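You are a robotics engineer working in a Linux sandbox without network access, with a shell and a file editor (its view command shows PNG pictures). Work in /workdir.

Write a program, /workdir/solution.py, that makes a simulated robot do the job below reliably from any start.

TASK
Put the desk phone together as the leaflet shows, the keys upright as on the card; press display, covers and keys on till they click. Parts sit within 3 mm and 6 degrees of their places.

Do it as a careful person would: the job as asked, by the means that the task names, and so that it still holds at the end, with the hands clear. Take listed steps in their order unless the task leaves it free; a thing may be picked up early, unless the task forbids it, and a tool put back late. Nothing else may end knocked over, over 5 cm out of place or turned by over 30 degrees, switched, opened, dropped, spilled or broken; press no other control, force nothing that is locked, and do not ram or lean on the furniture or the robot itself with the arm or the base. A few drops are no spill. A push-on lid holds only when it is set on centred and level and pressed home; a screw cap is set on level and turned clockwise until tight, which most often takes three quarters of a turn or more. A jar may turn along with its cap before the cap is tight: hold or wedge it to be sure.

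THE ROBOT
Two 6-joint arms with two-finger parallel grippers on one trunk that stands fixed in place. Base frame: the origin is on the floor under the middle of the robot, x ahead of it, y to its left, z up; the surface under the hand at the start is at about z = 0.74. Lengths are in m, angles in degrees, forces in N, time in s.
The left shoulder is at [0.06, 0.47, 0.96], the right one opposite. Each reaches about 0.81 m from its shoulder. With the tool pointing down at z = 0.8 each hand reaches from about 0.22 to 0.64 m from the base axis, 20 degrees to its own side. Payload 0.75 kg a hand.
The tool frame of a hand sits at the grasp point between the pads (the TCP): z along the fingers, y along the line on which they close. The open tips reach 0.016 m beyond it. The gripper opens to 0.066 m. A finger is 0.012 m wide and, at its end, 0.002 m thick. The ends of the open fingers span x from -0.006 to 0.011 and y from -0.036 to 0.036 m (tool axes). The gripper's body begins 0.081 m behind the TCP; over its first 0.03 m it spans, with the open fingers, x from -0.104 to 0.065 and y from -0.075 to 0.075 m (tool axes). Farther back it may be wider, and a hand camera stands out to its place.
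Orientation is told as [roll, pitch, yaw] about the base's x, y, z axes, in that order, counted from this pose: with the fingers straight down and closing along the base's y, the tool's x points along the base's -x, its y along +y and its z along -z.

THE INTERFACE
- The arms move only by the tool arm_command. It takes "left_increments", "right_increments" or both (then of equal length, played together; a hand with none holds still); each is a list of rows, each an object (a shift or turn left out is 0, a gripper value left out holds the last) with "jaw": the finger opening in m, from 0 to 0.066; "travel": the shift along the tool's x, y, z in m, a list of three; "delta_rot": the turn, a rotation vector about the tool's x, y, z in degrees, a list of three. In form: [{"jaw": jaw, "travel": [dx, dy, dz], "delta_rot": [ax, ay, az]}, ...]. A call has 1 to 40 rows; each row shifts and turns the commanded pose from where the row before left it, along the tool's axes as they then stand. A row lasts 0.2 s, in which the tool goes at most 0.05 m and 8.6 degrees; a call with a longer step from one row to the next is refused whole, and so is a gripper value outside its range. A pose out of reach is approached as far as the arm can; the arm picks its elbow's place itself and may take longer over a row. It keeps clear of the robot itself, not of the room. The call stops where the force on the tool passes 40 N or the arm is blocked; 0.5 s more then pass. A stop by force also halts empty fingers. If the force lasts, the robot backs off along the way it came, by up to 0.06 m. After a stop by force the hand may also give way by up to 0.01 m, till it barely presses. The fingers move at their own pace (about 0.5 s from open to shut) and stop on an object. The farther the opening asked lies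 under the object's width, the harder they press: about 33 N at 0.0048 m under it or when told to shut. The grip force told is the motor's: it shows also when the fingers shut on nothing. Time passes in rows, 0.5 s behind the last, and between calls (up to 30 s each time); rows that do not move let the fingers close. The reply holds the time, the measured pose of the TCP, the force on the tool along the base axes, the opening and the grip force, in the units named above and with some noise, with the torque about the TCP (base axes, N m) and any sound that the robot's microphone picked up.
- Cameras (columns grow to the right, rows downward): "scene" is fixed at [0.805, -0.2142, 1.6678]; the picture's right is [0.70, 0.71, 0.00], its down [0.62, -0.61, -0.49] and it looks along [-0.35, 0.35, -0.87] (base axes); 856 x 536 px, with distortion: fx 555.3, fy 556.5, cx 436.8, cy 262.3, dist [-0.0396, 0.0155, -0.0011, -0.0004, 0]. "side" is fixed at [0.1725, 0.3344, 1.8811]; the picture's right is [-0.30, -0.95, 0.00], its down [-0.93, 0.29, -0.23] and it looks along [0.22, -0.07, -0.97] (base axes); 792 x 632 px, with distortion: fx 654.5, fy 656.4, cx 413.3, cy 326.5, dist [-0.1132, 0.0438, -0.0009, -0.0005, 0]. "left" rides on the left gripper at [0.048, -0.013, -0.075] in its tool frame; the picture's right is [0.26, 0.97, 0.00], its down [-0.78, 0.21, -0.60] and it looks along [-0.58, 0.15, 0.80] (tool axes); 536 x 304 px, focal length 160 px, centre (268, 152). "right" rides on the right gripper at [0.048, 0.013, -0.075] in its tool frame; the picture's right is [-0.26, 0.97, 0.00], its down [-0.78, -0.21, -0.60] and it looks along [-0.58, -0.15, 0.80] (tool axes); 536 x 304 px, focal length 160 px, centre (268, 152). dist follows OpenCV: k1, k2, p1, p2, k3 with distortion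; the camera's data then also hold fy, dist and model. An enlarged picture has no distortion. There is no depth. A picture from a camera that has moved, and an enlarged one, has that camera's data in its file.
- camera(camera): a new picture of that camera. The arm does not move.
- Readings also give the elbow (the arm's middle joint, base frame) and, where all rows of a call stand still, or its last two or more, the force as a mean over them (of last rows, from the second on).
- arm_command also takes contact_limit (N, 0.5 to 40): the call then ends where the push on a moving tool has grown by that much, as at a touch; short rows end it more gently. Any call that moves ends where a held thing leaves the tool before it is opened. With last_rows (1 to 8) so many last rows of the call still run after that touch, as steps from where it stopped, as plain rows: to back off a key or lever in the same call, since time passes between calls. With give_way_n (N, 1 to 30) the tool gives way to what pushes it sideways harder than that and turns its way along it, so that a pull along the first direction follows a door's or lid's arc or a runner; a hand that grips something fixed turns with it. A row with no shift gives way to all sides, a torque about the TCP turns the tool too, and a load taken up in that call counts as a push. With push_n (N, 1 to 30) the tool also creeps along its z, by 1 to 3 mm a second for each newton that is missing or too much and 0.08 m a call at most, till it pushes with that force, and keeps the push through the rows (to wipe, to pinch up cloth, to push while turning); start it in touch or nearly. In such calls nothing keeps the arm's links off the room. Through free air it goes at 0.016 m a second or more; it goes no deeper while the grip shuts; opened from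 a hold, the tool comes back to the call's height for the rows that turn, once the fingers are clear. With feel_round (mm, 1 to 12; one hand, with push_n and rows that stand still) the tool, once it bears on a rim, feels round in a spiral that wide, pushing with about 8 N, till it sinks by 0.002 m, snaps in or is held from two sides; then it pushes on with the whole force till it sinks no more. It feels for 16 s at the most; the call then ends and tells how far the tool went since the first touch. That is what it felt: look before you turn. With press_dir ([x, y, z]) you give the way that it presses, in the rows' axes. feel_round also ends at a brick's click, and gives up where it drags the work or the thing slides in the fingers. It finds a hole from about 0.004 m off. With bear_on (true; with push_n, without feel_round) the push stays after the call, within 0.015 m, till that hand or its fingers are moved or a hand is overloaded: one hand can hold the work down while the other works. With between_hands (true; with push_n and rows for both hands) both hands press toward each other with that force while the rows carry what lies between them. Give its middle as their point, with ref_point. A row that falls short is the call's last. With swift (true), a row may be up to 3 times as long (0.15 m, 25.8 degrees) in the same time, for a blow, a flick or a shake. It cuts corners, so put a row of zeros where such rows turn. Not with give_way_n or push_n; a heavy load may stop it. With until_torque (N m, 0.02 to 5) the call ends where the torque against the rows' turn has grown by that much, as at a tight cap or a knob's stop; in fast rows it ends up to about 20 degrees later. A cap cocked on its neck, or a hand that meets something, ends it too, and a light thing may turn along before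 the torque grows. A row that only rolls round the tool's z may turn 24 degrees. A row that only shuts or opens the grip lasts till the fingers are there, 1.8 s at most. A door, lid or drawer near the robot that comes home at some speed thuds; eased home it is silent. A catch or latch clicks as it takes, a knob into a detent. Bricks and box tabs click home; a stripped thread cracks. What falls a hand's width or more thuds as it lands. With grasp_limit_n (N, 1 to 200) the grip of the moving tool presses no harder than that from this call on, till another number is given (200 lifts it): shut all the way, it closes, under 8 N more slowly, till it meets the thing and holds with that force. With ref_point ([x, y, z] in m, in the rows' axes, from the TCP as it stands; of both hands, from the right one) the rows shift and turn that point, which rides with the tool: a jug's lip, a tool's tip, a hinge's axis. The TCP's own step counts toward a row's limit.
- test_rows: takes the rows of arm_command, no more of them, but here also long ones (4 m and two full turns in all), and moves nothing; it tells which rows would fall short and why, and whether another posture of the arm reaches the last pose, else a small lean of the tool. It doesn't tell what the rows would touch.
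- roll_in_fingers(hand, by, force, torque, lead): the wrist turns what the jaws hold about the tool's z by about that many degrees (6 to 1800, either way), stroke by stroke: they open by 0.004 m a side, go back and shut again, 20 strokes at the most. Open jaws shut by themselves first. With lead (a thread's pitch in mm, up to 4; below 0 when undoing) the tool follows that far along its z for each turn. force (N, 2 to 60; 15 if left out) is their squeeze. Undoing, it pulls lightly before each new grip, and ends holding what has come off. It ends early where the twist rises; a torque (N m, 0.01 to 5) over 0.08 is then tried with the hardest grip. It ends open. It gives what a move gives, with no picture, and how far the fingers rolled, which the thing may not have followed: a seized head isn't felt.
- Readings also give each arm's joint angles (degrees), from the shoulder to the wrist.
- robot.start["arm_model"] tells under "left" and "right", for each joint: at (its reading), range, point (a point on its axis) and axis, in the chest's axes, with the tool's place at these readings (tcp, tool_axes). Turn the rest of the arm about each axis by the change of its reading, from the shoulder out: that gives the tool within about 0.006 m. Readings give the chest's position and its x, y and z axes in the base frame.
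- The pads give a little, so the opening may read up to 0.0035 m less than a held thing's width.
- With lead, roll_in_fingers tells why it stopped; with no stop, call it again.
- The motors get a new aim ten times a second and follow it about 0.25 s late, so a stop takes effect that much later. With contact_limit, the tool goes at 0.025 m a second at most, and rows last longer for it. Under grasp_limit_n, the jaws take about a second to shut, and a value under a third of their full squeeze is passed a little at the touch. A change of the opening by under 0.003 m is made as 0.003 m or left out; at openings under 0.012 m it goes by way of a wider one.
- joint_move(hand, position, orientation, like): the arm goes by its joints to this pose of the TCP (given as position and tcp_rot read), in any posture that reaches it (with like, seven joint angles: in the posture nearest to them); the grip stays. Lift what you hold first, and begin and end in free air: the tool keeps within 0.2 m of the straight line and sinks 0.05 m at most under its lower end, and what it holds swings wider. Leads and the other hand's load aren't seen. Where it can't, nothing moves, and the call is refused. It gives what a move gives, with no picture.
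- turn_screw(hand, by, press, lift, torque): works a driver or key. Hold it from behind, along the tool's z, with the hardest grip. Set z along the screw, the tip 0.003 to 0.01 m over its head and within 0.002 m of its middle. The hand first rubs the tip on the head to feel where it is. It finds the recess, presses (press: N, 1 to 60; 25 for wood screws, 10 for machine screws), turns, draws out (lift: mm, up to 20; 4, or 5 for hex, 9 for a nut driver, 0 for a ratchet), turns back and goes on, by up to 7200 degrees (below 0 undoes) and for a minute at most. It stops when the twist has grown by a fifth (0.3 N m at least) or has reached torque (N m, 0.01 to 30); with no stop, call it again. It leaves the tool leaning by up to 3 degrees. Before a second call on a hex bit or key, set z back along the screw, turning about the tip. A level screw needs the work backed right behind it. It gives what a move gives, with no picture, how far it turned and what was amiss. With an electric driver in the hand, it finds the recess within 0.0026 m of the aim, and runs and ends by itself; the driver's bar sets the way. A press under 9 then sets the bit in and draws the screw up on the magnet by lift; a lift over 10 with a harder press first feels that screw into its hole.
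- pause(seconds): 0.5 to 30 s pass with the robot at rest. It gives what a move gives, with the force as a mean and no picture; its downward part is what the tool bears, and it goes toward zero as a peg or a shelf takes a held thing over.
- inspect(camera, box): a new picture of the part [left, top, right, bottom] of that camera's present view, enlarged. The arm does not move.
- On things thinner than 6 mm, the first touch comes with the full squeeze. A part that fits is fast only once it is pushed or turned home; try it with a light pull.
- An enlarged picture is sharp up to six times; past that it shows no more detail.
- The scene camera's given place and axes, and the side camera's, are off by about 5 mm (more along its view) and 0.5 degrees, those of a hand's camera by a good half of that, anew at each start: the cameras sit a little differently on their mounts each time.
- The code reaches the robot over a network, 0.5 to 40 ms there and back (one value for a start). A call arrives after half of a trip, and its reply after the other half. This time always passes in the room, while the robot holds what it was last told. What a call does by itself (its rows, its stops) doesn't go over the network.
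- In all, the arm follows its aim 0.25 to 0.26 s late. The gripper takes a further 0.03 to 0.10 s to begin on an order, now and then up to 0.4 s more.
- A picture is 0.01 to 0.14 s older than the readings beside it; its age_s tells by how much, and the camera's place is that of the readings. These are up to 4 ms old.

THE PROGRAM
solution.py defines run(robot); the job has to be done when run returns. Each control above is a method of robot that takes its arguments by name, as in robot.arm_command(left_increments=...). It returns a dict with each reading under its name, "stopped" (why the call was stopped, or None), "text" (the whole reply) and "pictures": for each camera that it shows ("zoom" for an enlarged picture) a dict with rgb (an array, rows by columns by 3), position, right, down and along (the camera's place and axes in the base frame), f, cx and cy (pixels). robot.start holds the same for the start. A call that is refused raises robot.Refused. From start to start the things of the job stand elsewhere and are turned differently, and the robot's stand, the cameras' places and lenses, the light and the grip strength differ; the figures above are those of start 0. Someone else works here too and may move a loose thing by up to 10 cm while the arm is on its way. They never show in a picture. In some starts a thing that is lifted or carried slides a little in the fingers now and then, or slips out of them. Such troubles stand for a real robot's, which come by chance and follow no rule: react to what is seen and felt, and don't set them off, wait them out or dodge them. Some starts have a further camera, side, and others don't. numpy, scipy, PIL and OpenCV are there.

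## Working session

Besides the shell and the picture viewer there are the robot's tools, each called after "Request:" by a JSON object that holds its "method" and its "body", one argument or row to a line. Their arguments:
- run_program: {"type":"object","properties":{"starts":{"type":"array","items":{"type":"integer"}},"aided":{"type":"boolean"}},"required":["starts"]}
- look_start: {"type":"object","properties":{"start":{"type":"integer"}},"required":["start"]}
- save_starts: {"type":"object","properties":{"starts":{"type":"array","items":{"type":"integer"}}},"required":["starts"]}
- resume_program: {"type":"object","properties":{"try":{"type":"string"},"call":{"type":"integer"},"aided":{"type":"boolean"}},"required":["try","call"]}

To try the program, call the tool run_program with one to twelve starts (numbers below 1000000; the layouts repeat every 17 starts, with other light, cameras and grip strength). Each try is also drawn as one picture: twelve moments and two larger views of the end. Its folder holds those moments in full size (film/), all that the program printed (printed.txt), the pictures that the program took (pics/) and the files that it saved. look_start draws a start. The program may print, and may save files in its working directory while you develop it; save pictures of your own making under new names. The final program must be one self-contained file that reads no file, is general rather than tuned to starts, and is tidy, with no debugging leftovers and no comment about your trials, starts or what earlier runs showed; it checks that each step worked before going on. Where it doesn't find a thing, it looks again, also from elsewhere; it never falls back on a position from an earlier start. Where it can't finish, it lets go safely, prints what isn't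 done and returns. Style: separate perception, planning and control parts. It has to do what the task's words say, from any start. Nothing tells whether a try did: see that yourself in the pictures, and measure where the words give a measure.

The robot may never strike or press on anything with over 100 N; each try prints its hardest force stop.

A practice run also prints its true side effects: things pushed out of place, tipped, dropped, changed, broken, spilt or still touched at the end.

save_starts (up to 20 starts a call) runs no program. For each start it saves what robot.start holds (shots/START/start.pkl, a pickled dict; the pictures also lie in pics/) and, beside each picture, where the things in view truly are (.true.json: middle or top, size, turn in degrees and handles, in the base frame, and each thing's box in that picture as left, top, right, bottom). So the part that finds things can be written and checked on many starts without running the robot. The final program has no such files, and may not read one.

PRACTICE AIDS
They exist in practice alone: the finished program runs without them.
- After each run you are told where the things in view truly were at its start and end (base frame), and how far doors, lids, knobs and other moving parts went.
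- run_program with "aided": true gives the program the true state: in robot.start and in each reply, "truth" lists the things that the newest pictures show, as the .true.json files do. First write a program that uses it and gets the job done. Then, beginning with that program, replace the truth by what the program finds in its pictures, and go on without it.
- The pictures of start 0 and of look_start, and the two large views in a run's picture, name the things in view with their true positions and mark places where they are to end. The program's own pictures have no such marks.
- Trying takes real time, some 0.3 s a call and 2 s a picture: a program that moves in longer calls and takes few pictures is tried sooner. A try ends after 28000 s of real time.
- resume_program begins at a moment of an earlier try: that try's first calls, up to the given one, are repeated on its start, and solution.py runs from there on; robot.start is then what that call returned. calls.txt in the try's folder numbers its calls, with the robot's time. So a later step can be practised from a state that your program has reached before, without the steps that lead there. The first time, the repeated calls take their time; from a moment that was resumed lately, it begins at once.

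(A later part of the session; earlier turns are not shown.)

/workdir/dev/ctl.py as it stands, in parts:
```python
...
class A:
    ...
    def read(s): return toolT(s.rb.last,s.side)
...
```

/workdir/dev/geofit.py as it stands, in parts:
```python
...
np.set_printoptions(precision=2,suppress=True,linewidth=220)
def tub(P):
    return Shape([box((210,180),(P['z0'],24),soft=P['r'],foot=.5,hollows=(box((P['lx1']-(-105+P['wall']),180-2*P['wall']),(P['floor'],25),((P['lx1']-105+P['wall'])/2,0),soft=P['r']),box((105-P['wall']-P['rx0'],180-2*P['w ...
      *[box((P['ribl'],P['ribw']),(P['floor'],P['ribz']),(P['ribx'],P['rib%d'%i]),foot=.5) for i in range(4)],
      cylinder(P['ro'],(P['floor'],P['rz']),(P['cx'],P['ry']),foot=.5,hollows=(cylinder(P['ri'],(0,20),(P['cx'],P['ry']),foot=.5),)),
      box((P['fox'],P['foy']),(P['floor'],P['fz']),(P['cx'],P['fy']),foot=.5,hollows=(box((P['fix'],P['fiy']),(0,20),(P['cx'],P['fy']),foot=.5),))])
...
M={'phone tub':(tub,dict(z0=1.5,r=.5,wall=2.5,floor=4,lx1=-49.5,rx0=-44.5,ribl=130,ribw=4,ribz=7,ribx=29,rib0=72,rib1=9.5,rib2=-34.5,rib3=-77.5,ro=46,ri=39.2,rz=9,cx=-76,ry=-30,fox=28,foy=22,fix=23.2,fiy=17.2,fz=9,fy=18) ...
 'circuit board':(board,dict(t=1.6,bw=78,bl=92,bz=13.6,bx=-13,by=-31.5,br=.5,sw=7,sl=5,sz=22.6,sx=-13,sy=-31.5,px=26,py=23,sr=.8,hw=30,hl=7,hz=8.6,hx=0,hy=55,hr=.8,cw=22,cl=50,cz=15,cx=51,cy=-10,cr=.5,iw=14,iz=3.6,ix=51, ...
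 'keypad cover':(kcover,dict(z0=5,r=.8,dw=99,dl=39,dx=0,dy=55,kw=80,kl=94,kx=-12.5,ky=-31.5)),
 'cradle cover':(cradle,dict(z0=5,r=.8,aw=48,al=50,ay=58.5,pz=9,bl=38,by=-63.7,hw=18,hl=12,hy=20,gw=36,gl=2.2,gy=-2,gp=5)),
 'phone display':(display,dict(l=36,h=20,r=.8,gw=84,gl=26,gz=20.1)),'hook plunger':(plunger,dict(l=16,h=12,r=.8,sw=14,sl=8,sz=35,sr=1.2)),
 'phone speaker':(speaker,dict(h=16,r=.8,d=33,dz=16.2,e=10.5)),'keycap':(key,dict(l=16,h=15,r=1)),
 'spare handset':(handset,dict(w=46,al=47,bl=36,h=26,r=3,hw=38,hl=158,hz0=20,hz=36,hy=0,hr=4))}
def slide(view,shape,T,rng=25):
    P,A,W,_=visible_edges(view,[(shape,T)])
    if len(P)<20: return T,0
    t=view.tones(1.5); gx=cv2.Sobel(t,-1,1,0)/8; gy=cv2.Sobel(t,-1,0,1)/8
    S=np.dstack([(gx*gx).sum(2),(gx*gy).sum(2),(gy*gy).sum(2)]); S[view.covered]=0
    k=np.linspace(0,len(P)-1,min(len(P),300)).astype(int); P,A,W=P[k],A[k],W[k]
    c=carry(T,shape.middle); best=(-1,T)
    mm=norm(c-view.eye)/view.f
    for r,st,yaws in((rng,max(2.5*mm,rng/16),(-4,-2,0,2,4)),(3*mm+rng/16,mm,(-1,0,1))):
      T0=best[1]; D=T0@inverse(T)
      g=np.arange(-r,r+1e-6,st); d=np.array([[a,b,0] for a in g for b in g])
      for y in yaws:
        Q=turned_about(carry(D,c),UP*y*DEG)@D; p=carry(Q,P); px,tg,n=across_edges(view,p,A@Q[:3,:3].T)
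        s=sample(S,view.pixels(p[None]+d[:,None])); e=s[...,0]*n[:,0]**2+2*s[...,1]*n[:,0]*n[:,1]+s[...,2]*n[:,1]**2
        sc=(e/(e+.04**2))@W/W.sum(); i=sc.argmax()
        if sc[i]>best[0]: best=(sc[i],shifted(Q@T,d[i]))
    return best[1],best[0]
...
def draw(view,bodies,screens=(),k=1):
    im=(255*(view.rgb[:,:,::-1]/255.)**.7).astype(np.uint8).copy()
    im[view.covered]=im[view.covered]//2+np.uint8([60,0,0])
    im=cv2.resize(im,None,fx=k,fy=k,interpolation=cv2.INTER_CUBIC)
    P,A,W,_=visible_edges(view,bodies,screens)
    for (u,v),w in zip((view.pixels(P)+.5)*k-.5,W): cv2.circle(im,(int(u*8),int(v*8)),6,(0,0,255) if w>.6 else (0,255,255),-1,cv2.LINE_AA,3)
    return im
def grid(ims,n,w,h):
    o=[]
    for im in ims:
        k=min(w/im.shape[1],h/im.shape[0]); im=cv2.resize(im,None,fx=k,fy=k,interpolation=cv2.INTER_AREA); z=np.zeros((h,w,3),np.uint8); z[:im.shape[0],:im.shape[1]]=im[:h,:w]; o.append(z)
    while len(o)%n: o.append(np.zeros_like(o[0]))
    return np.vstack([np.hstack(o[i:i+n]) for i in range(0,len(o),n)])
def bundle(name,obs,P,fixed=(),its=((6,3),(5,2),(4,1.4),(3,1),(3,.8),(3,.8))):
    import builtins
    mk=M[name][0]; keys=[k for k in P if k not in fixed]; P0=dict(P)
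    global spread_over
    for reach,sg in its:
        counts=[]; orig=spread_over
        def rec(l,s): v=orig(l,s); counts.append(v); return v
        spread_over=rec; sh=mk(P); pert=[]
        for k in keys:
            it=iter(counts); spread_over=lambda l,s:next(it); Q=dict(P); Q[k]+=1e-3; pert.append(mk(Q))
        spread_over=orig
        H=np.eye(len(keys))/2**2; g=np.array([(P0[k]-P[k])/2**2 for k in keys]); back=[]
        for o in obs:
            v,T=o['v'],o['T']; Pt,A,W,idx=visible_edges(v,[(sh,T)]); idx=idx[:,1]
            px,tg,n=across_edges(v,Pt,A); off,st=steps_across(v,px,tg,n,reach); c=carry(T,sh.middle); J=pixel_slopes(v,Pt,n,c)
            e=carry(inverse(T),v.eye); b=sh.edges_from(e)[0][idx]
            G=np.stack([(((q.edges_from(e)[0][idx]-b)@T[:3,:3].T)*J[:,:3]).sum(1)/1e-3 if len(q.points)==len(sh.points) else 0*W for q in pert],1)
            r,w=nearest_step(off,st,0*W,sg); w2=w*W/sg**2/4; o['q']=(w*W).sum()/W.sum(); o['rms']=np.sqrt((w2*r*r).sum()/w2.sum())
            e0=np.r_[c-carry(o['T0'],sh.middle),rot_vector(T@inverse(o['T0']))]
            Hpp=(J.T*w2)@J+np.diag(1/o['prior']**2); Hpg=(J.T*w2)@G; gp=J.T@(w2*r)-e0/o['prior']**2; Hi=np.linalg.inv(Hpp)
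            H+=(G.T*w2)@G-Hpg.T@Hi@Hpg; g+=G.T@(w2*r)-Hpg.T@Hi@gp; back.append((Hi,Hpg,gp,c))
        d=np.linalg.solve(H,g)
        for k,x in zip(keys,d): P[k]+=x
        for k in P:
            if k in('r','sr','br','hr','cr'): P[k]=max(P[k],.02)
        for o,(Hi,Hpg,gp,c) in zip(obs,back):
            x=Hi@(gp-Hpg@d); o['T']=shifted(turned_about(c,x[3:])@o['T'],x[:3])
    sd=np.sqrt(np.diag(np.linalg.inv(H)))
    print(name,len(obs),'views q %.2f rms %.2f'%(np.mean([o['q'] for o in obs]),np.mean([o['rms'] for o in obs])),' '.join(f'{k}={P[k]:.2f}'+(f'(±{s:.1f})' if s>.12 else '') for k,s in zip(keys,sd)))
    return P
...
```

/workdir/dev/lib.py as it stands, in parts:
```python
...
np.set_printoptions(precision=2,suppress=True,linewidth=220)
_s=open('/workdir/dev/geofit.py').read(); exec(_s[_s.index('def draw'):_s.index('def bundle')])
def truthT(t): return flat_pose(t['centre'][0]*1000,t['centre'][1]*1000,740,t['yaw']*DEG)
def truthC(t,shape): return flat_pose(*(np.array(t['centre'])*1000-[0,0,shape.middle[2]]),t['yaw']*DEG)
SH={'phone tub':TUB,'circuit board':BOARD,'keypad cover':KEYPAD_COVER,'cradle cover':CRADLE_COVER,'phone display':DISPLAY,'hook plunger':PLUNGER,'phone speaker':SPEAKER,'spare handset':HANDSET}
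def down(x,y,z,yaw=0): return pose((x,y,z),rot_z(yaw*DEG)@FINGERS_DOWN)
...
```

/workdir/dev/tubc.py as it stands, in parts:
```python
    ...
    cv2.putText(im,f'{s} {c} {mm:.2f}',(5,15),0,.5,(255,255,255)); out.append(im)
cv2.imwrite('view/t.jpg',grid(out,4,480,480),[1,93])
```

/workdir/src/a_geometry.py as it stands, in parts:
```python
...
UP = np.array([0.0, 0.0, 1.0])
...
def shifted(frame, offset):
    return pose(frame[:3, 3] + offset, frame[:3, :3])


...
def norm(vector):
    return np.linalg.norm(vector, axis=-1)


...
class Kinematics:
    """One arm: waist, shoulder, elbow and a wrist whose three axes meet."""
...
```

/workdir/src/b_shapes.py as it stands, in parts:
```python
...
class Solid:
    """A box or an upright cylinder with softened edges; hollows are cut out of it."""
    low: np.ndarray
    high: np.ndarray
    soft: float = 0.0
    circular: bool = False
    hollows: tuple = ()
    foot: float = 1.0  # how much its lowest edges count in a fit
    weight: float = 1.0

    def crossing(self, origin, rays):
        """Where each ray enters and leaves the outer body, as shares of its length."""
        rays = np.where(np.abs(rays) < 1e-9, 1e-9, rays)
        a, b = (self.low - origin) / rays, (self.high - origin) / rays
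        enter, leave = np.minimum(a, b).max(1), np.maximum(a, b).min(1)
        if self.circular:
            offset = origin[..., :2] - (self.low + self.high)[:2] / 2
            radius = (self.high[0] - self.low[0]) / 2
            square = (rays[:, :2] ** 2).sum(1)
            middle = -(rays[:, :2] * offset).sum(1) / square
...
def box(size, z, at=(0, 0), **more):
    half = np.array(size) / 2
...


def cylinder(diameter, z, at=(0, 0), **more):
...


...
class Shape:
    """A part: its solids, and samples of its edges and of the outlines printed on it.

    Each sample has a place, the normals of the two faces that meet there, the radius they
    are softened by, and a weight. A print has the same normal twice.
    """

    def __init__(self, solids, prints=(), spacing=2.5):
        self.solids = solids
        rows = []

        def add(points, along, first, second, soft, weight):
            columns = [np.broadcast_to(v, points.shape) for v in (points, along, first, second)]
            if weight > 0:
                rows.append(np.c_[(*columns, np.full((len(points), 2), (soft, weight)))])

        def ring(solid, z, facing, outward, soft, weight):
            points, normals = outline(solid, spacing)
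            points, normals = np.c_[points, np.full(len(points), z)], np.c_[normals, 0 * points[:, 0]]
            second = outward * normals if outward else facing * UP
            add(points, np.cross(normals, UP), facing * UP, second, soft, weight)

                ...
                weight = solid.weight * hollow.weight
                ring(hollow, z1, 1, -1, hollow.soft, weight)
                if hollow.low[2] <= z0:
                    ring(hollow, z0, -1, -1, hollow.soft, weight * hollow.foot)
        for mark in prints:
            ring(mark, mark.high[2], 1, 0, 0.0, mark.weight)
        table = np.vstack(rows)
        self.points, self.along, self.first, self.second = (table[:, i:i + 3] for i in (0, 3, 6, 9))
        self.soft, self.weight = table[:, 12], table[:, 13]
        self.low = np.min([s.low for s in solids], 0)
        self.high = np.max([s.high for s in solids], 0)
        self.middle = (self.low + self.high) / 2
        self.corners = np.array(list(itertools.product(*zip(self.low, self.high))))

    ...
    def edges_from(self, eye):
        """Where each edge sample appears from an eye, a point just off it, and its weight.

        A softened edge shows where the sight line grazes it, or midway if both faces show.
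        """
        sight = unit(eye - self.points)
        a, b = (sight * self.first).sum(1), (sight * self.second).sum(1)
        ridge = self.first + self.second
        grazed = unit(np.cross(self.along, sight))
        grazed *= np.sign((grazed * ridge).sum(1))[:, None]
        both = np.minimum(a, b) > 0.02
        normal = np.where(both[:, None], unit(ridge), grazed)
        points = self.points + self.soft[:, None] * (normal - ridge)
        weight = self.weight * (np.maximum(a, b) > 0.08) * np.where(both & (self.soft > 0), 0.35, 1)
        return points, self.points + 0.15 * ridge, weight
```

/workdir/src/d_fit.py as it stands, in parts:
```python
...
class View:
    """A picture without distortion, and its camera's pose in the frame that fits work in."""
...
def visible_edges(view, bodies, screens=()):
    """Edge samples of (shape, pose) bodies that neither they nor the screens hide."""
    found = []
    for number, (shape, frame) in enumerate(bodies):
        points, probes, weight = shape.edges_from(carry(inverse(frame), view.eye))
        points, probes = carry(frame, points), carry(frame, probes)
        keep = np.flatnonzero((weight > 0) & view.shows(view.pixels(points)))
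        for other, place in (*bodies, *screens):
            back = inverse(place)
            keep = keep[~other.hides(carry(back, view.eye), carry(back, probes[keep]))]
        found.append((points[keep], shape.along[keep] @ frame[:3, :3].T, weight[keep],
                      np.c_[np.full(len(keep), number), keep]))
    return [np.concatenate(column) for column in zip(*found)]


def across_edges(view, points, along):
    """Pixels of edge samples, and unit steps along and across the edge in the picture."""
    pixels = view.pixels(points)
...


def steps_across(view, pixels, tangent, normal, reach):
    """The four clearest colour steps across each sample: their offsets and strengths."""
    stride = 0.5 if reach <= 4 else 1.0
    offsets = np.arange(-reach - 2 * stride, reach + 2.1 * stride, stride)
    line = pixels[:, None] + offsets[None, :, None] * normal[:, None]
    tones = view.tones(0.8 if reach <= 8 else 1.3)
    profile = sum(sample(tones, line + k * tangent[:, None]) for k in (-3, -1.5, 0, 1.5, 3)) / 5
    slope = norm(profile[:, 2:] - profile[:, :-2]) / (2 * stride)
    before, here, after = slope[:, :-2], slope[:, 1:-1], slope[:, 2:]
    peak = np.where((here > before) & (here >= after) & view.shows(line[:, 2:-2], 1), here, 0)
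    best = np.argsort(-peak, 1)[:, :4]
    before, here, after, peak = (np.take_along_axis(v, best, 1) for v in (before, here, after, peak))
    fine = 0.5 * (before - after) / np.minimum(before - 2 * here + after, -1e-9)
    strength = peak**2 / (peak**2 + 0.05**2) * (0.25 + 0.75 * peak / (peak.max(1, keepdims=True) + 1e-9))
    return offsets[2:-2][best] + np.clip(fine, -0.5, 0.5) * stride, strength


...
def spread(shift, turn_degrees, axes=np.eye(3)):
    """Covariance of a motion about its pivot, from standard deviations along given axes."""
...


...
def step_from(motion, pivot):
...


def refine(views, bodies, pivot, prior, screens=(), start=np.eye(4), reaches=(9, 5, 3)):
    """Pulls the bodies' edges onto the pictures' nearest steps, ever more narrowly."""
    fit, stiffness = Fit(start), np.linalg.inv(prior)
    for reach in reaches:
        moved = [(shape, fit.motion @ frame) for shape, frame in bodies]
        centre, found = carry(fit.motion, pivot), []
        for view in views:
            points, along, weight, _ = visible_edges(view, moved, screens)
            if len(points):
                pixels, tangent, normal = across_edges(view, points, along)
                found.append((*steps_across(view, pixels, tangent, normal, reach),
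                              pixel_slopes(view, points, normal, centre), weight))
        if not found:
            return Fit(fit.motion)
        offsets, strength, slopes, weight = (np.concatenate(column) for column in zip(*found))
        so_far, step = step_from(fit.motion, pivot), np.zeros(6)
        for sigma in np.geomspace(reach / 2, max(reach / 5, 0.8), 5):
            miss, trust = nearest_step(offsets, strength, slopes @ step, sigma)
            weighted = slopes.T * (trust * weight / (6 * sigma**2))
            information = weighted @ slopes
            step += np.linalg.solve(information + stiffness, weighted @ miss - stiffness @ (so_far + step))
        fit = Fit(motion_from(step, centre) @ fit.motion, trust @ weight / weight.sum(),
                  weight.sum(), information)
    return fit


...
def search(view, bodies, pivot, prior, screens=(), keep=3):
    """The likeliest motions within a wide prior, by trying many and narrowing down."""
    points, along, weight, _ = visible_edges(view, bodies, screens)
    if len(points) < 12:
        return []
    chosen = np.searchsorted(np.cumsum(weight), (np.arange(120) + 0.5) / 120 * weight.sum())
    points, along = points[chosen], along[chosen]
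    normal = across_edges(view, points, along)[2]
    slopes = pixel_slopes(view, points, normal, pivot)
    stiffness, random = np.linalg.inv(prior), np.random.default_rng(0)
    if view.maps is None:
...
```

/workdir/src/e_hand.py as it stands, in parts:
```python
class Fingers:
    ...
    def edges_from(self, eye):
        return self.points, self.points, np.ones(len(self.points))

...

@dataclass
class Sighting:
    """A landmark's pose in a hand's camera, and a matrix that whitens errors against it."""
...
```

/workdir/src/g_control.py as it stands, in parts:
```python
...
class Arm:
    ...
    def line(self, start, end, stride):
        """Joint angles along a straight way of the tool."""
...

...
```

View /workdir/view/t.png

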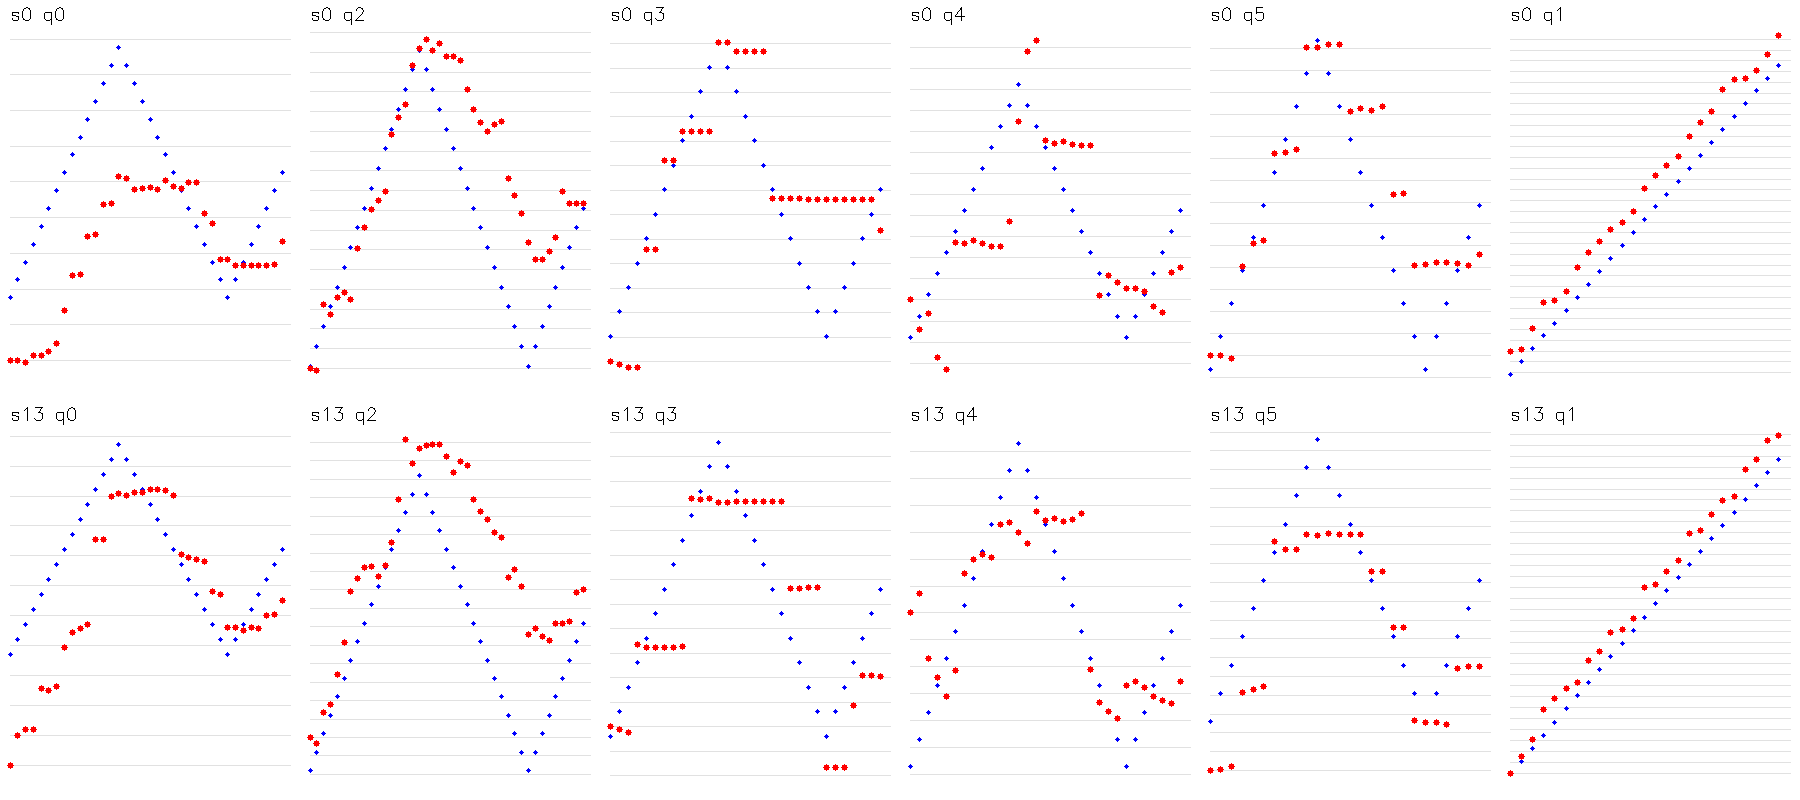

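```bash
cd /workdir; cat > dev/t1.py <<'E'
from lib import *
im=np.full((1000,1800,3),255,np.uint8); K=Kinematics((60,470,960))
recs=pickle.load(open(f'runs/011_start0/hy.pkl','rb'))
A=np.array([x[0] for j,rec in recs for x in rec]); Q=np.array([x[1] for j,rec in recs for x in rec]); F=np.array([x[2] for j,rec in recs for x in rec]); J=[j for j,rec in recs for x in rec]
for j in range(6):
    d=(Q-A)[:,j]/DEG; m=np.median(d); Y=lambda v:int(80+j*140-(v-m)*110)
    for g in np.arange(-.5,.51,.25): cv2.line(im,(0,Y(m+g)),(1800,Y(m+g)),(225,225,225))
    for i in range(len(d)): cv2.circle(im,(10+i*9,Y(d[i])),3,(0,0,255) if J[i]!=j else (255,0,0),-1)
    cv2.putText(im,f'q{j} med {m:.2f}',(5,j*140+20),0,.6,(0,0,0))
for i in range(len(F)): cv2.circle(im,(10+i*9,int(930-F[i,2]*8)),3,(0,0,0),-1)
cv2.imwrite('view/t.png',im)
E
python3 dev/t1.py; grep -n "" runs/011_start0/calls.txt | sed -n 5,8p | cut -c1-300; python3 - <<'E'
import pickle
log=pickle.load(open('/workdir/runs/011_start0/log.pkl','rb'))
print(log[8][2]['text'])
for n,k,o in log[4:14]: print(o['left_joint angles'],o['left_position'],o['left_tcp_rot'])
E
```

```text
5:5 7.3 s arm_command
6:6 8.0 s arm_command
7:7 8.8 s arm_command
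8:8 9.6 s arm_command
time_s: 10.3
left_position: [0.4302, 0.2009, 0.8128]
left_tcp_rot: [0.1, 0.2, -30.1]
left_contact_force: [1.3, -0.8, 1.5]
left_torque: [0.07, 0.12, -0.01]
left_finger_gap: 0.0659
left_finger_force: 0.0
left_joint angles: [36.1, 32.3, 0.0, 92.0, -0.1, 55.9, 6.0]
left_elbow: [0.2301, 0.3461, 1.1819]
right_position: [0.2494, -0.3997, 0.9953]
right_tcp_rot: [-0.5, 1.2, -0.3]
right_contact_force: [3.0, 1.5, 0.3]
right_torque: [-0.01, 0.06, -0.03]
right_finger_gap: 0.0659
right_finger_force: 0.0
right_joint angles: [20.4, -27.9, 0.0, 129.0, 0.0, 80.2, 20.6]
right_elbow: [-0.0219, -0.501, 1.253]
left joints allow a turn about the tool's z of: [180.0, -170.0]
chest position: [-0.0001, -0.0001, 0.9599]
chest axes: [[1.0, 0.0, 0.0], [0.0, 1.0, 0.0], [0.0, 0.0, 1.0]]
[36.1, 32.3, 0.0, 91.9, -0.2, 56.0, 6.1] [0.4306, 0.2004, 0.8137] [0.1, 0.1, -30.0]
[36.1, 32.3, 0.0, 91.9, -0.1, 56.0, 6.1] [0.4304, 0.2005, 0.8135] [0.1, 0.1, -30.0]
[36.1, 32.3, 0.0, 92.0, -0.1, 56.0, 6.0] [0.4305, 0.2006, 0.8132] [0.1, 0.1, -30.1]
[36.1, 32.3, 0.0, 92.0, -0.1, 55.9, 6.0] [0.4303, 0.2007, 0.813] [0.1, 0.2, -30.1]
[36.1, 32.3, 0.0, 92.0, -0.1, 55.9, 6.0] [0.4302, 0.2009, 0.8128] [0.1, 0.2, -30.1]
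[36.1, 32.3, 0.0, 92.1, -0.1, 55.9, 6.0] [0.4301, 0.2012, 0.8126] [0.1, 0.2, -30.1]
[36.0, 32.3, 0.0, 92.1, -0.1, 55.9, 5.9] [0.4302, 0.202, 0.8124] [0.1, 0.3, -30.1]
[35.9, 32.3, 0.0, 92.1, -0.1, 55.9, 5.8] [0.4307, 0.2026, 0.8123] [0.1, 0.3, -30.1]
[35.8, 32.3, 0.0, 92.1, -0.1, 55.9, 5.9] [0.4306, 0.2027, 0.8121] [0.1, 0.3, -29.9]
[35.8, 32.4, 0.0, 92.1, -0.1, 55.9, 5.9] [0.4312, 0.2033, 0.8119] [0.1, 0.3, -29.8]
```

View /workdir/view/t.png

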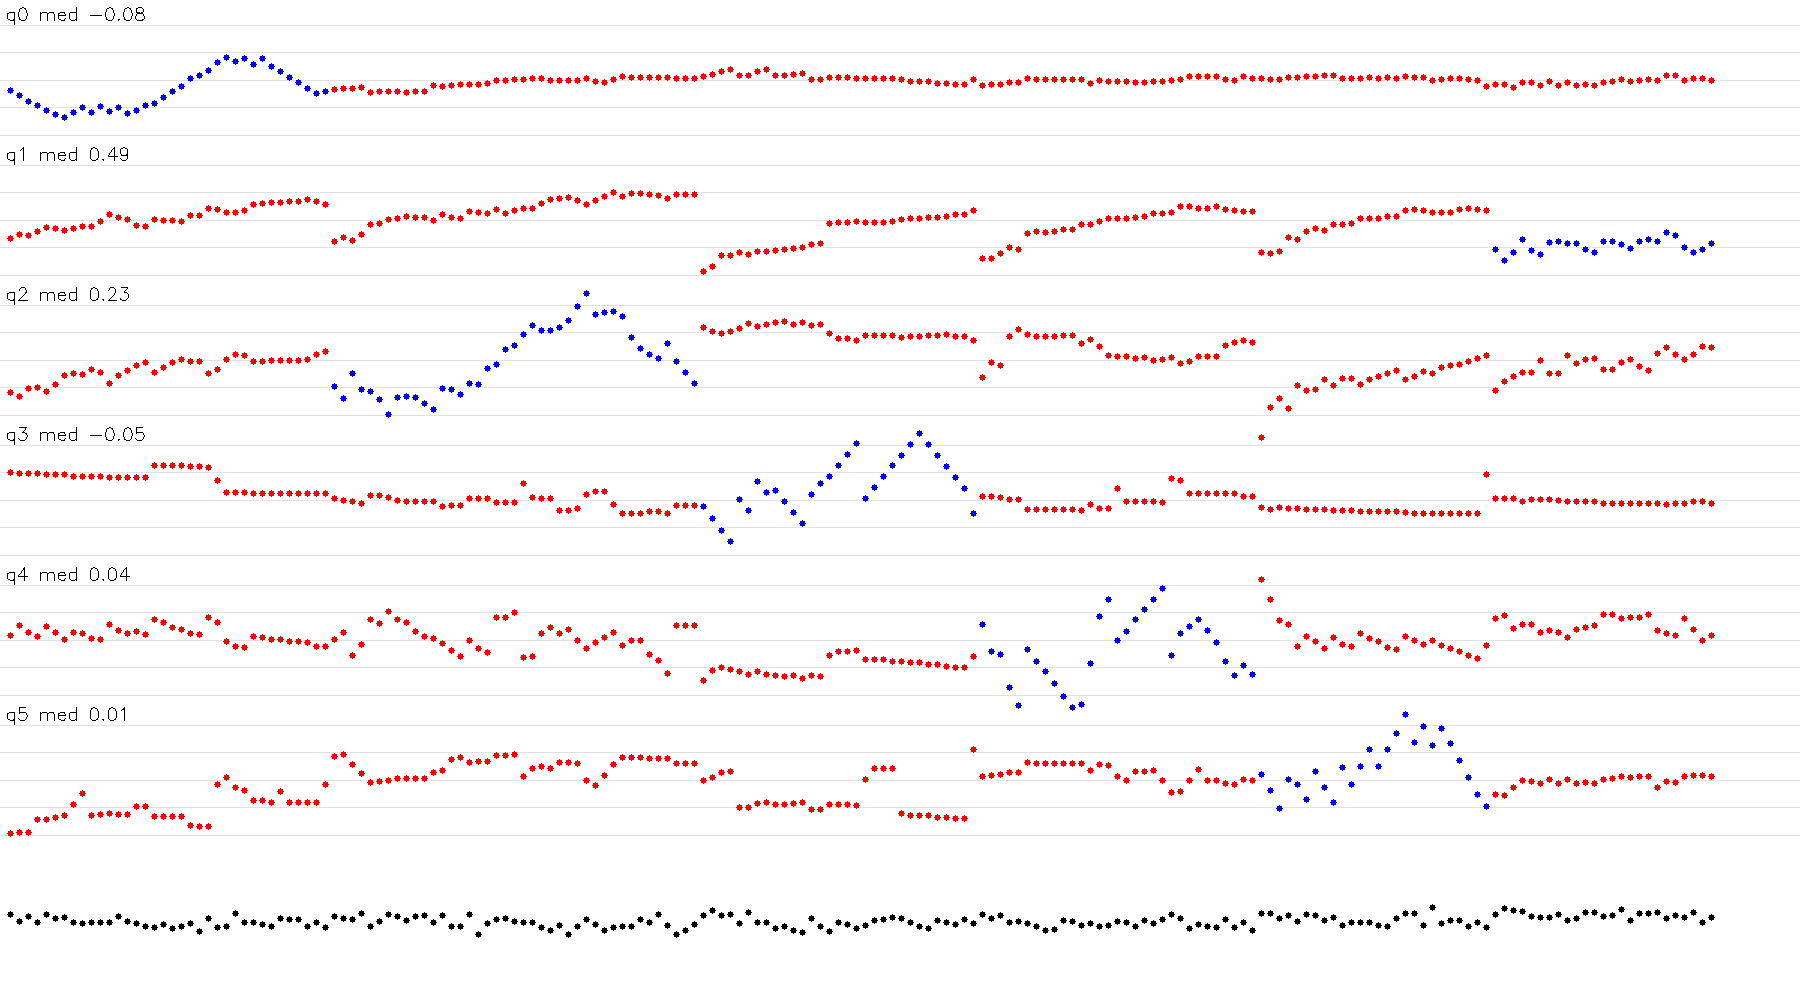

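```bash
cd /workdir; cat > dev/tubb.py <<'E'
from lib import *
s=open('/workdir/dev/geofit.py').read(); exec(s[s.index('def tub(P)'):s.index('def slide')]); exec(s[s.index('def bundle'):s.index('def truthT')])
S=pickle.load(open('runs/010_start0/shots.pkl','rb')); V=[]
for n,p,rgb,f,c,cam,cov,T in S:
    v=View(dict(rgb=cv2.resize(rgb,None,fx=.5,fy=.5,interpolation=cv2.INTER_AREA),f=f/2,cx=(c[0]+.5)/2,cy=(c[1]+.5)/2),cam); v.covered=cov[::2,::2][:v.size[1],:v.size[0]]; V.append(v)
T=shifted(T,(-2.8,-1.9,0))
def tub(P):
    X,Y,w=P['X'],P['Y'],P['wall']
    return Shape([box((2*X,2*Y),(P['z0'],P['top']),soft=P['r'],foot=.5,hollows=(box((P['lx1']+X-w,2*Y-2*w),(P['floor'],25),((P['lx1']-X+w)/2,0),soft=P['r']),box((X-w-P['rx0'],2*Y-2*w),(P['floor'],25),((X-w+P['rx0'])/2,0),soft=P['r']))),
      *[box((P['ribl'],P['ribw']),(P['floor'],P['ribz']),(P['ribx'],P['rib%d'%i]),foot=.5) for i in range(4)],
      cylinder(P['ro'],(P['floor'],P['rz']),(P['cx'],P['ry']),foot=.5,hollows=(cylinder(P['ri'],(0,20),(P['cx'],P['ry']),foot=.5),)),
      box((P['fox'],P['foy']),(P['floor'],P['fz']),(P['cx'],P['fy']),foot=.5,hollows=(box((P['fix'],P['fiy']),(0,20),(P['cx'],P['fy']),foot=.5),))],spacing=1.5)
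M['phone tub']=(tub,{})
P=dict(X=105,Y=90,top=24,z0=2.4,r=.8,wall=2.5,floor=3,lx1=-50,rx0=-44.5,ribl=130,ribw=4.3,ribz=7,ribx=29,rib0=75,rib1=12,rib2=-32,rib3=-75,ro=46,ri=40,rz=9,cx=-76,ry=-28,fox=28,foy=22,fix=23.4,fiy=17.4,fz=9,fy=20)
f=refine(V,[(tub(P),T)],T[:3,3],spread((2,2,.5),(.1,.1,.5))); print(step_from(f.motion,T[:3,3]),f.support); T=f.motion@T
obs=[dict(v=v,T=T,T0=T,prior=np.array([.25,.25,.25,.002,.002,.002])) for v in V]
P=bundle('phone tub',obs,P,fixed=('r','z0'),its=((6,3),(5,2),(4,1.4),(3,1),(3,.8),(3,.8)))
cv2.imwrite('view/t.jpg',grid([draw(o['v'],[(tub(P),o['T'])],k=2.4) for o in obs],3,640,364),[1,92])
E
python3 dev/tubb.py
```

```text
[-1.01 -1.74 -1.5  -0.   -0.   -0.  ] 0.6849062556510385
phone tub 9 views q 0.75 rms 0.47 X=103.52(±0.1) Y=89.65(±0.1) top=23.87(±0.2) wall=1.81 floor=3.00(±2.0) lx1=-50.40(±0.1) rx0=-44.35(±0.1) ribl=130.04(±0.4) ribw=4.83 ribz=6.83(±0.3) ribx=28.06(±0.2) rib0=74.87(±0.1) rib1=12.09(±0.1) rib2=-32.88(±0.2) rib3=-75.21(±0.2) ro=46.32(±0.3) ri=41.29(±0.2) rz=6.72(±0.4) cx=-76.28(±0.1) ry=-28.05(±0.2) fox=29.64(±0.3) foy=20.88(±0.2) fix=24.18(±0.3) fiy=20.70(±0.3) fz=7.59(±0.4) fy=19.03(±0.1)
```

View /workdir/view/t.jpg

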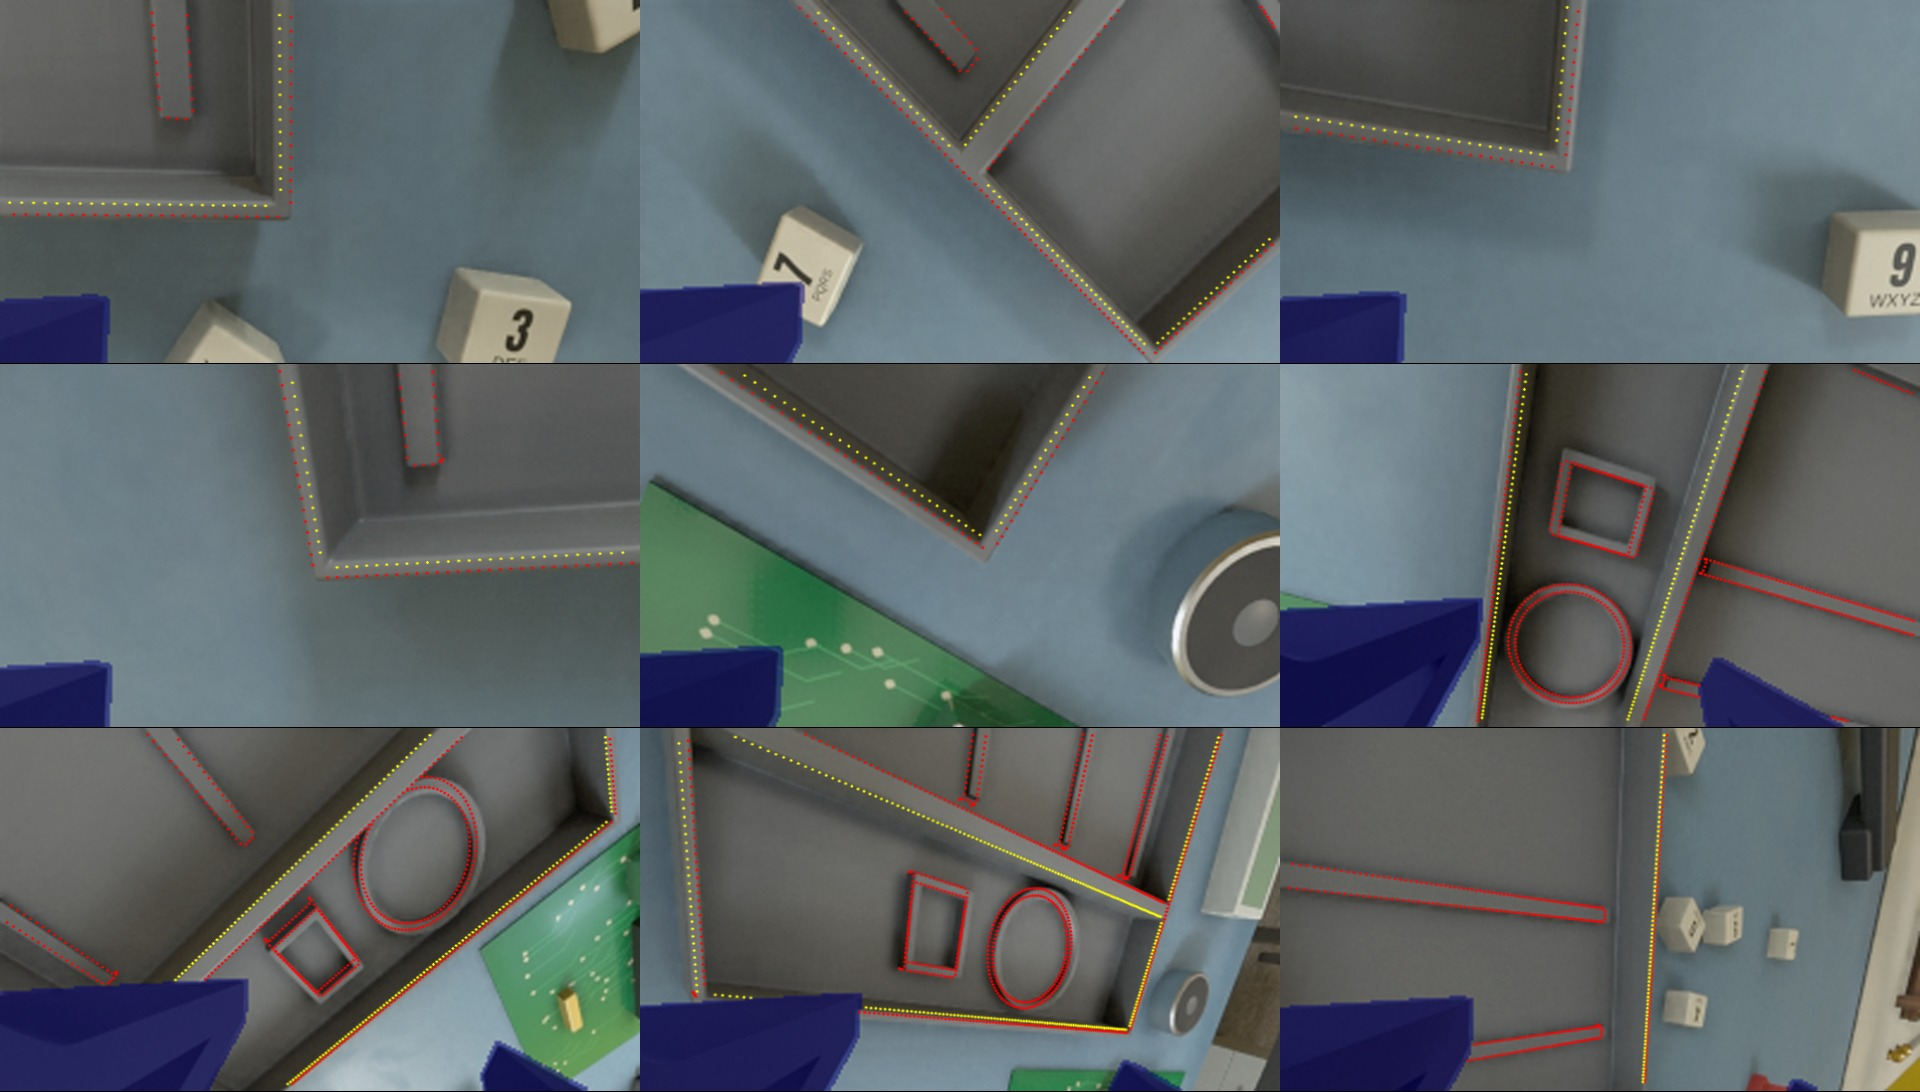

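```bash
cd /workdir; python3 - <<'E'
s=open('src/b_shapes.py').read()
s=s.replace('''@dataclass
class Solid:''','''ANY, HUE, LIT = 0, 1, 2  # an edge shows as any step, a change of hue, or a lit top against shade


@dataclass
class Solid:''')
s=s.replace('''    weight: float = 1.0

    def crossing''','''    weight: float = 1.0
    step: int = ANY

    def crossing''')
s=s.replace('''    are softened by, and a weight. A print has the same normal twice.''','''    are softened by, a weight and a kind of step. A print has the same normal twice.''')
s=s.replace('''        def add(points, along, first, second, soft, weight):''','''        def add(points, along, first, second, soft, weight, step=ANY):''')
s=s.replace("np.full((len(points), 2), (soft, weight)))])","np.full((len(points), 3), (soft, weight, step)))])")
s=s.replace('''            add(points, np.cross(normals, UP), facing * UP, second, soft, weight)''','''            step = solid.step if facing > 0 or solid.step == HUE else ANY
            add(points, np.cross(normals, UP) * (outward or 1), facing * UP, second, soft, weight, step)''')
s=s.replace("self.soft, self.weight = table[:, 12], table[:, 13]","self.soft, self.weight, self.step = table[:, 12:].T")
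s=s.replace('''a point just off it, and its weight.''','''a point just off it, its weight and step.''')
s=s.replace('''        weight = self.weight * (np.maximum(a, b) > 0.08) * np.where(both & (self.soft > 0), 0.35, 1)
        return points, self.points + 0.15 * ridge, weight''','''        weight = self.weight * (np.maximum(a, b) > 0.08) * np.where(both & (self.soft > 0), 0.5, 1)
        return points, self.points + 0.15 * ridge, weight, np.where(both & (self.step == HUE), LIT, self.step)''')
open('src/b_shapes.py','w').write(s)
s=open('src/d_fit.py').read()
s=s.replace("points, probes, weight = shape.edges_from","points, probes, weight, step = shape.edges_from")
s=s.replace('''weight[keep],
                      np.c_[np.full(len(keep), number), keep]))''','''weight[keep], step[keep],
                      np.c_[np.full(len(keep), number), keep]))''')
s=s.replace("def steps_across(view, pixels, tangent, normal, reach):","def steps_across(view, pixels, tangent, normal, kinds, reach):")
s=s.replace('''    slope = norm(profile[:, 2:] - profile[:, :-2]) / (2 * stride)
''','''    change = (profile[:, 2:] - profile[:, :-2]) / (2 * stride)
    grey = change.mean(-1, keepdims=True)
    slope = np.select([kinds[:, None] == HUE, kinds[:, None] == LIT],
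                      [3 * norm(change - grey), 2.5 * np.maximum(grey[..., 0], 0)], norm(change))
''')
s=s.replace("points, along, weight, _ = visible_edges(view, moved, screens)","points, along, weight, kinds, _ = visible_edges(view, moved, screens)")
s=s.replace("steps_across(view, pixels, tangent, normal, reach),","steps_across(view, pixels, tangent, normal, kinds, reach),")
s=s.replace("points, along, weight, _ = visible_edges(view, bodies, screens)","points, along, weight, *_ = visible_edges(view, bodies, screens)")
open('src/d_fit.py','w').write(s)
s=open('src/e_hand.py').read()
s=s.replace("return self.points, self.points, np.ones(len(self.points))","return self.points, self.points, np.ones(len(self.points)), np.full(len(self.points), ANY)")
open('src/e_hand.py','w').write(s)
s=open('dev/geofit.py').read()
s=s.replace("P,A,W,_=visible_edges(view,bodies,screens)","P,A,W,*_=visible_edges(view,bodies,screens)").replace("Pt,A,W,idx=visible_edges","Pt,A,W,kd,idx=visible_edges").replace("px,tg,n=across_edges(v,Pt,A); off,st=steps_across(v,px,tg,n,reach)","px,tg,n=across_edges(v,Pt,A); off,st=steps_across(v,px,tg,n,kd,reach)")
open('dev/geofit.py','w').write(s)
s=open('dev/tubb.py').read()
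a=s.index('def tub(P):\n'); b=s.index("M['phone tub']=")
s=s[:a]+'''def tub(P):
    X,Y,w=P['X'],P['Y'],P['wall']
    return Shape([box((2*X,2*Y),(P['z0'],P['top']),soft=P['r'],foot=.5,step=HUE,hollows=(box((P['lx1']+X-w,2*Y-2*w),(P['floor'],25),((P['lx1']-X+w)/2,0),soft=P['r'],step=LIT),box((X-w-P['rx0'],2*Y-2*w),(P['floor'],25),((X-w+P['rx0'])/2,0),soft=P['r'],step=LIT))),
      *[box((P['ribl'],P['ribw']),(P['floor'],P['ribz']),(P['ribx'],P['rib%d'%i]),foot=0,step=LIT) for i in range(4)],
      cylinder(P['ro'],(P['floor'],P['rz']),(P['cx'],P['ry']),foot=0,step=LIT,hollows=(cylinder(P['ri'],(0,20),(P['cx'],P['ry']),foot=0,step=LIT),)),
      box((P['fox'],P['foy']),(P['floor'],P['fz']),(P['cx'],P['fy']),foot=0,step=LIT,hollows=(box((P['fix'],P['fiy']),(0,20),(P['cx'],P['fy']),foot=0,step=LIT),))],spacing=1.5)
'''+s[b:]
s=s.replace("z0=2.4,r=.8","z0=0,r=.6").replace("fixed=('r','z0')","fixed=('r','X','Y')")
open('dev/tubb.py','w').write(s)
E
python3 dev/tubb.py
```

```text
[ 1.74 -1.13 -1.02 -0.    0.   -0.01] 0.4095171364892744
phone tub 9 views q 0.55 rms 0.54 top=24.19(±0.2) z0=0.00(±2.0) wall=2.72 floor=3.00(±2.0) lx1=-48.53(±0.1) rx0=-41.16(±0.2) ribl=131.75(±0.5) ribw=1.96 ribz=8.08(±0.3) ribx=29.52(±0.2) rib0=75.94(±0.2) rib1=12.86(±0.1) rib2=-31.27(±0.2) rib3=-73.92(±0.2) ro=45.49(±0.2) ri=39.99(±0.3) rz=8.50(±0.4) cx=-76.41(±0.1) ry=-27.38(±0.2) fox=23.13(±0.3) foy=23.40(±0.3) fix=28.75(±0.3) fiy=16.60(±0.3) fz=10.91(±0.4) fy=20.52(±0.2)
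```

View /workdir/view/t.jpg

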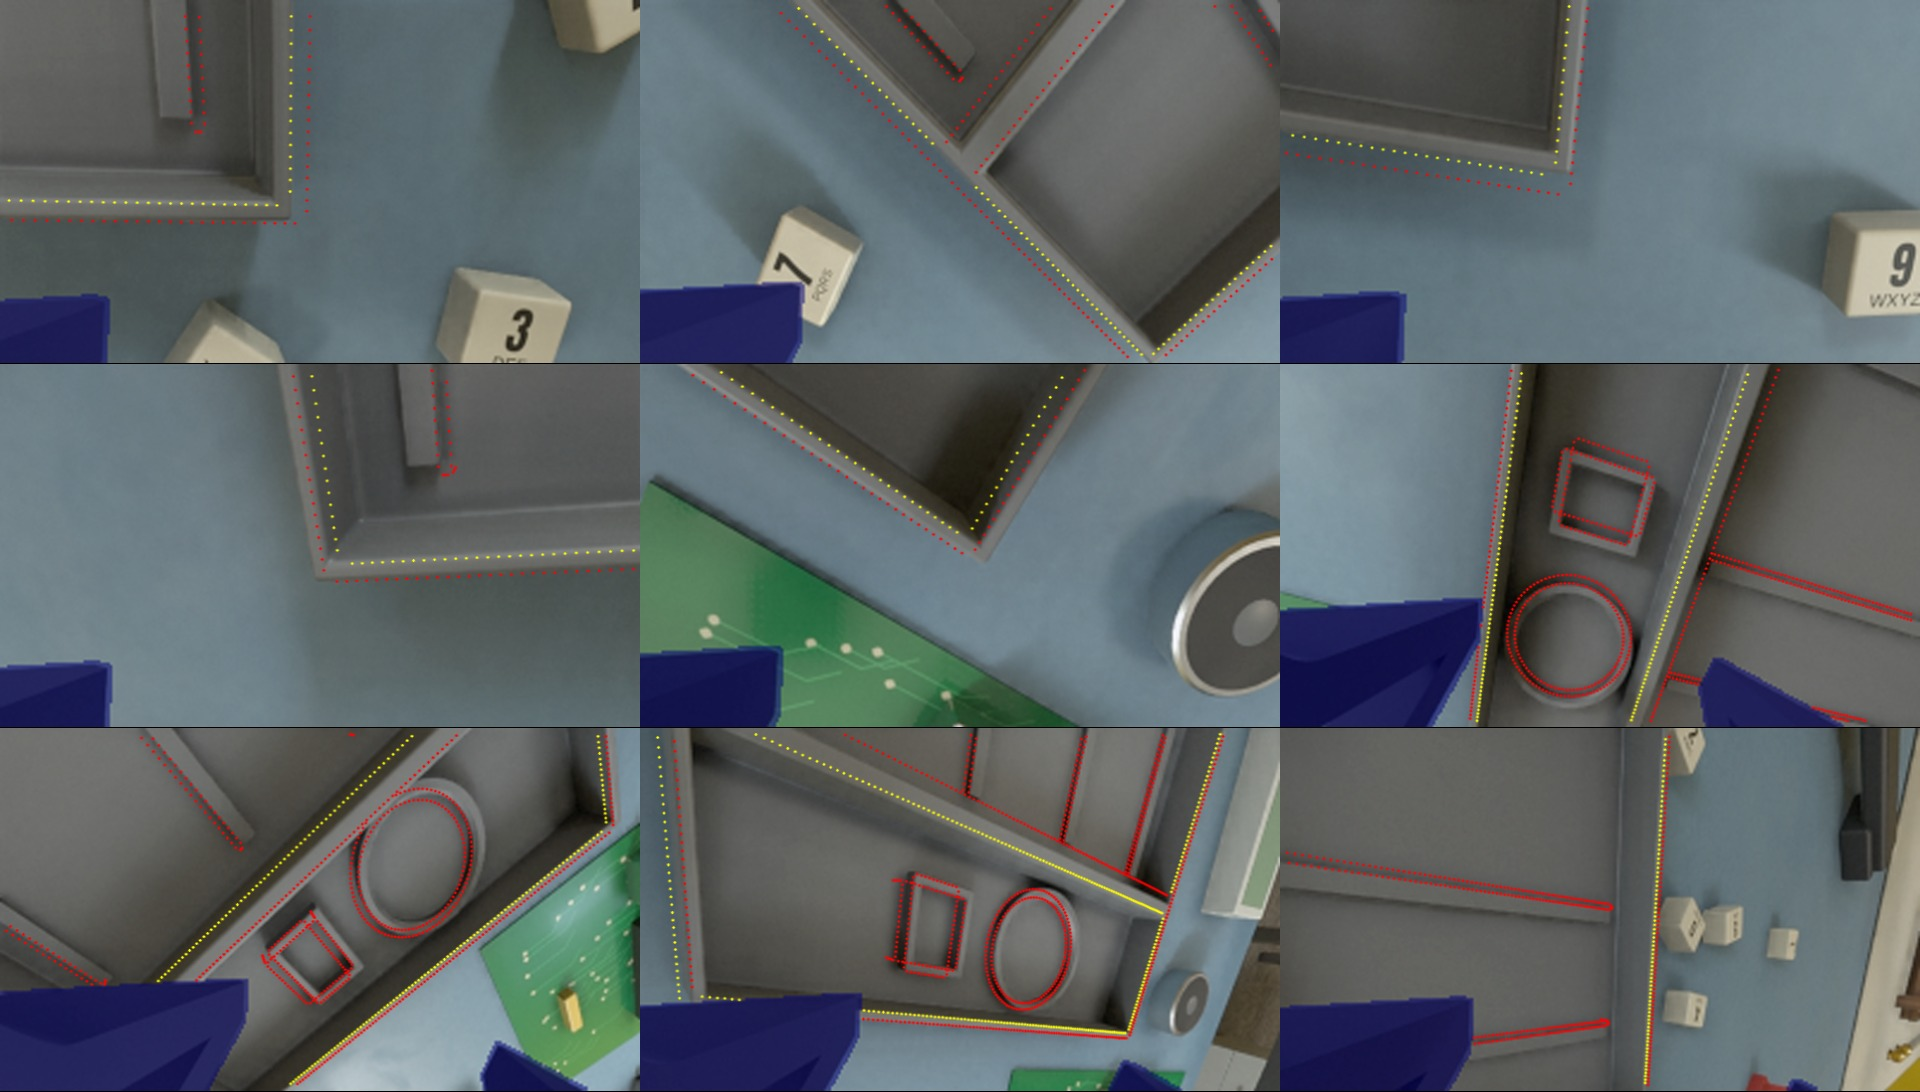

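```bash
cd /workdir; sed -i 's/np.cross(normals, UP) \* (outward or 1)/np.cross(UP, normals) * (outward or 1)/' src/b_shapes.py; python3 dev/tubb.py
```

```text
[-1.05 -1.49 -0.45  0.   -0.   -0.  ] 0.7357712756680163
phone tub 9 views q 0.84 rms 0.29 top=23.23(±0.2) z0=0.00(±2.0) wall=2.95 floor=3.00(±2.0) lx1=-50.10 rx0=-44.19 ribl=129.25(±0.3) ribw=4.68 ribz=8.64(±0.3) ribx=28.94(±0.2) rib0=74.96 rib1=12.13(±0.1) rib2=-31.96(±0.2) rib3=-74.86(±0.2) ro=46.68(±0.2) ri=38.81(±0.2) rz=9.99(±0.3) cx=-76.11 ry=-27.71(±0.2) fox=28.67(±0.3) foy=22.70(±0.2) fix=22.80(±0.3) fiy=17.01(±0.3) fz=11.34(±0.3) fy=20.21(±0.1)
```

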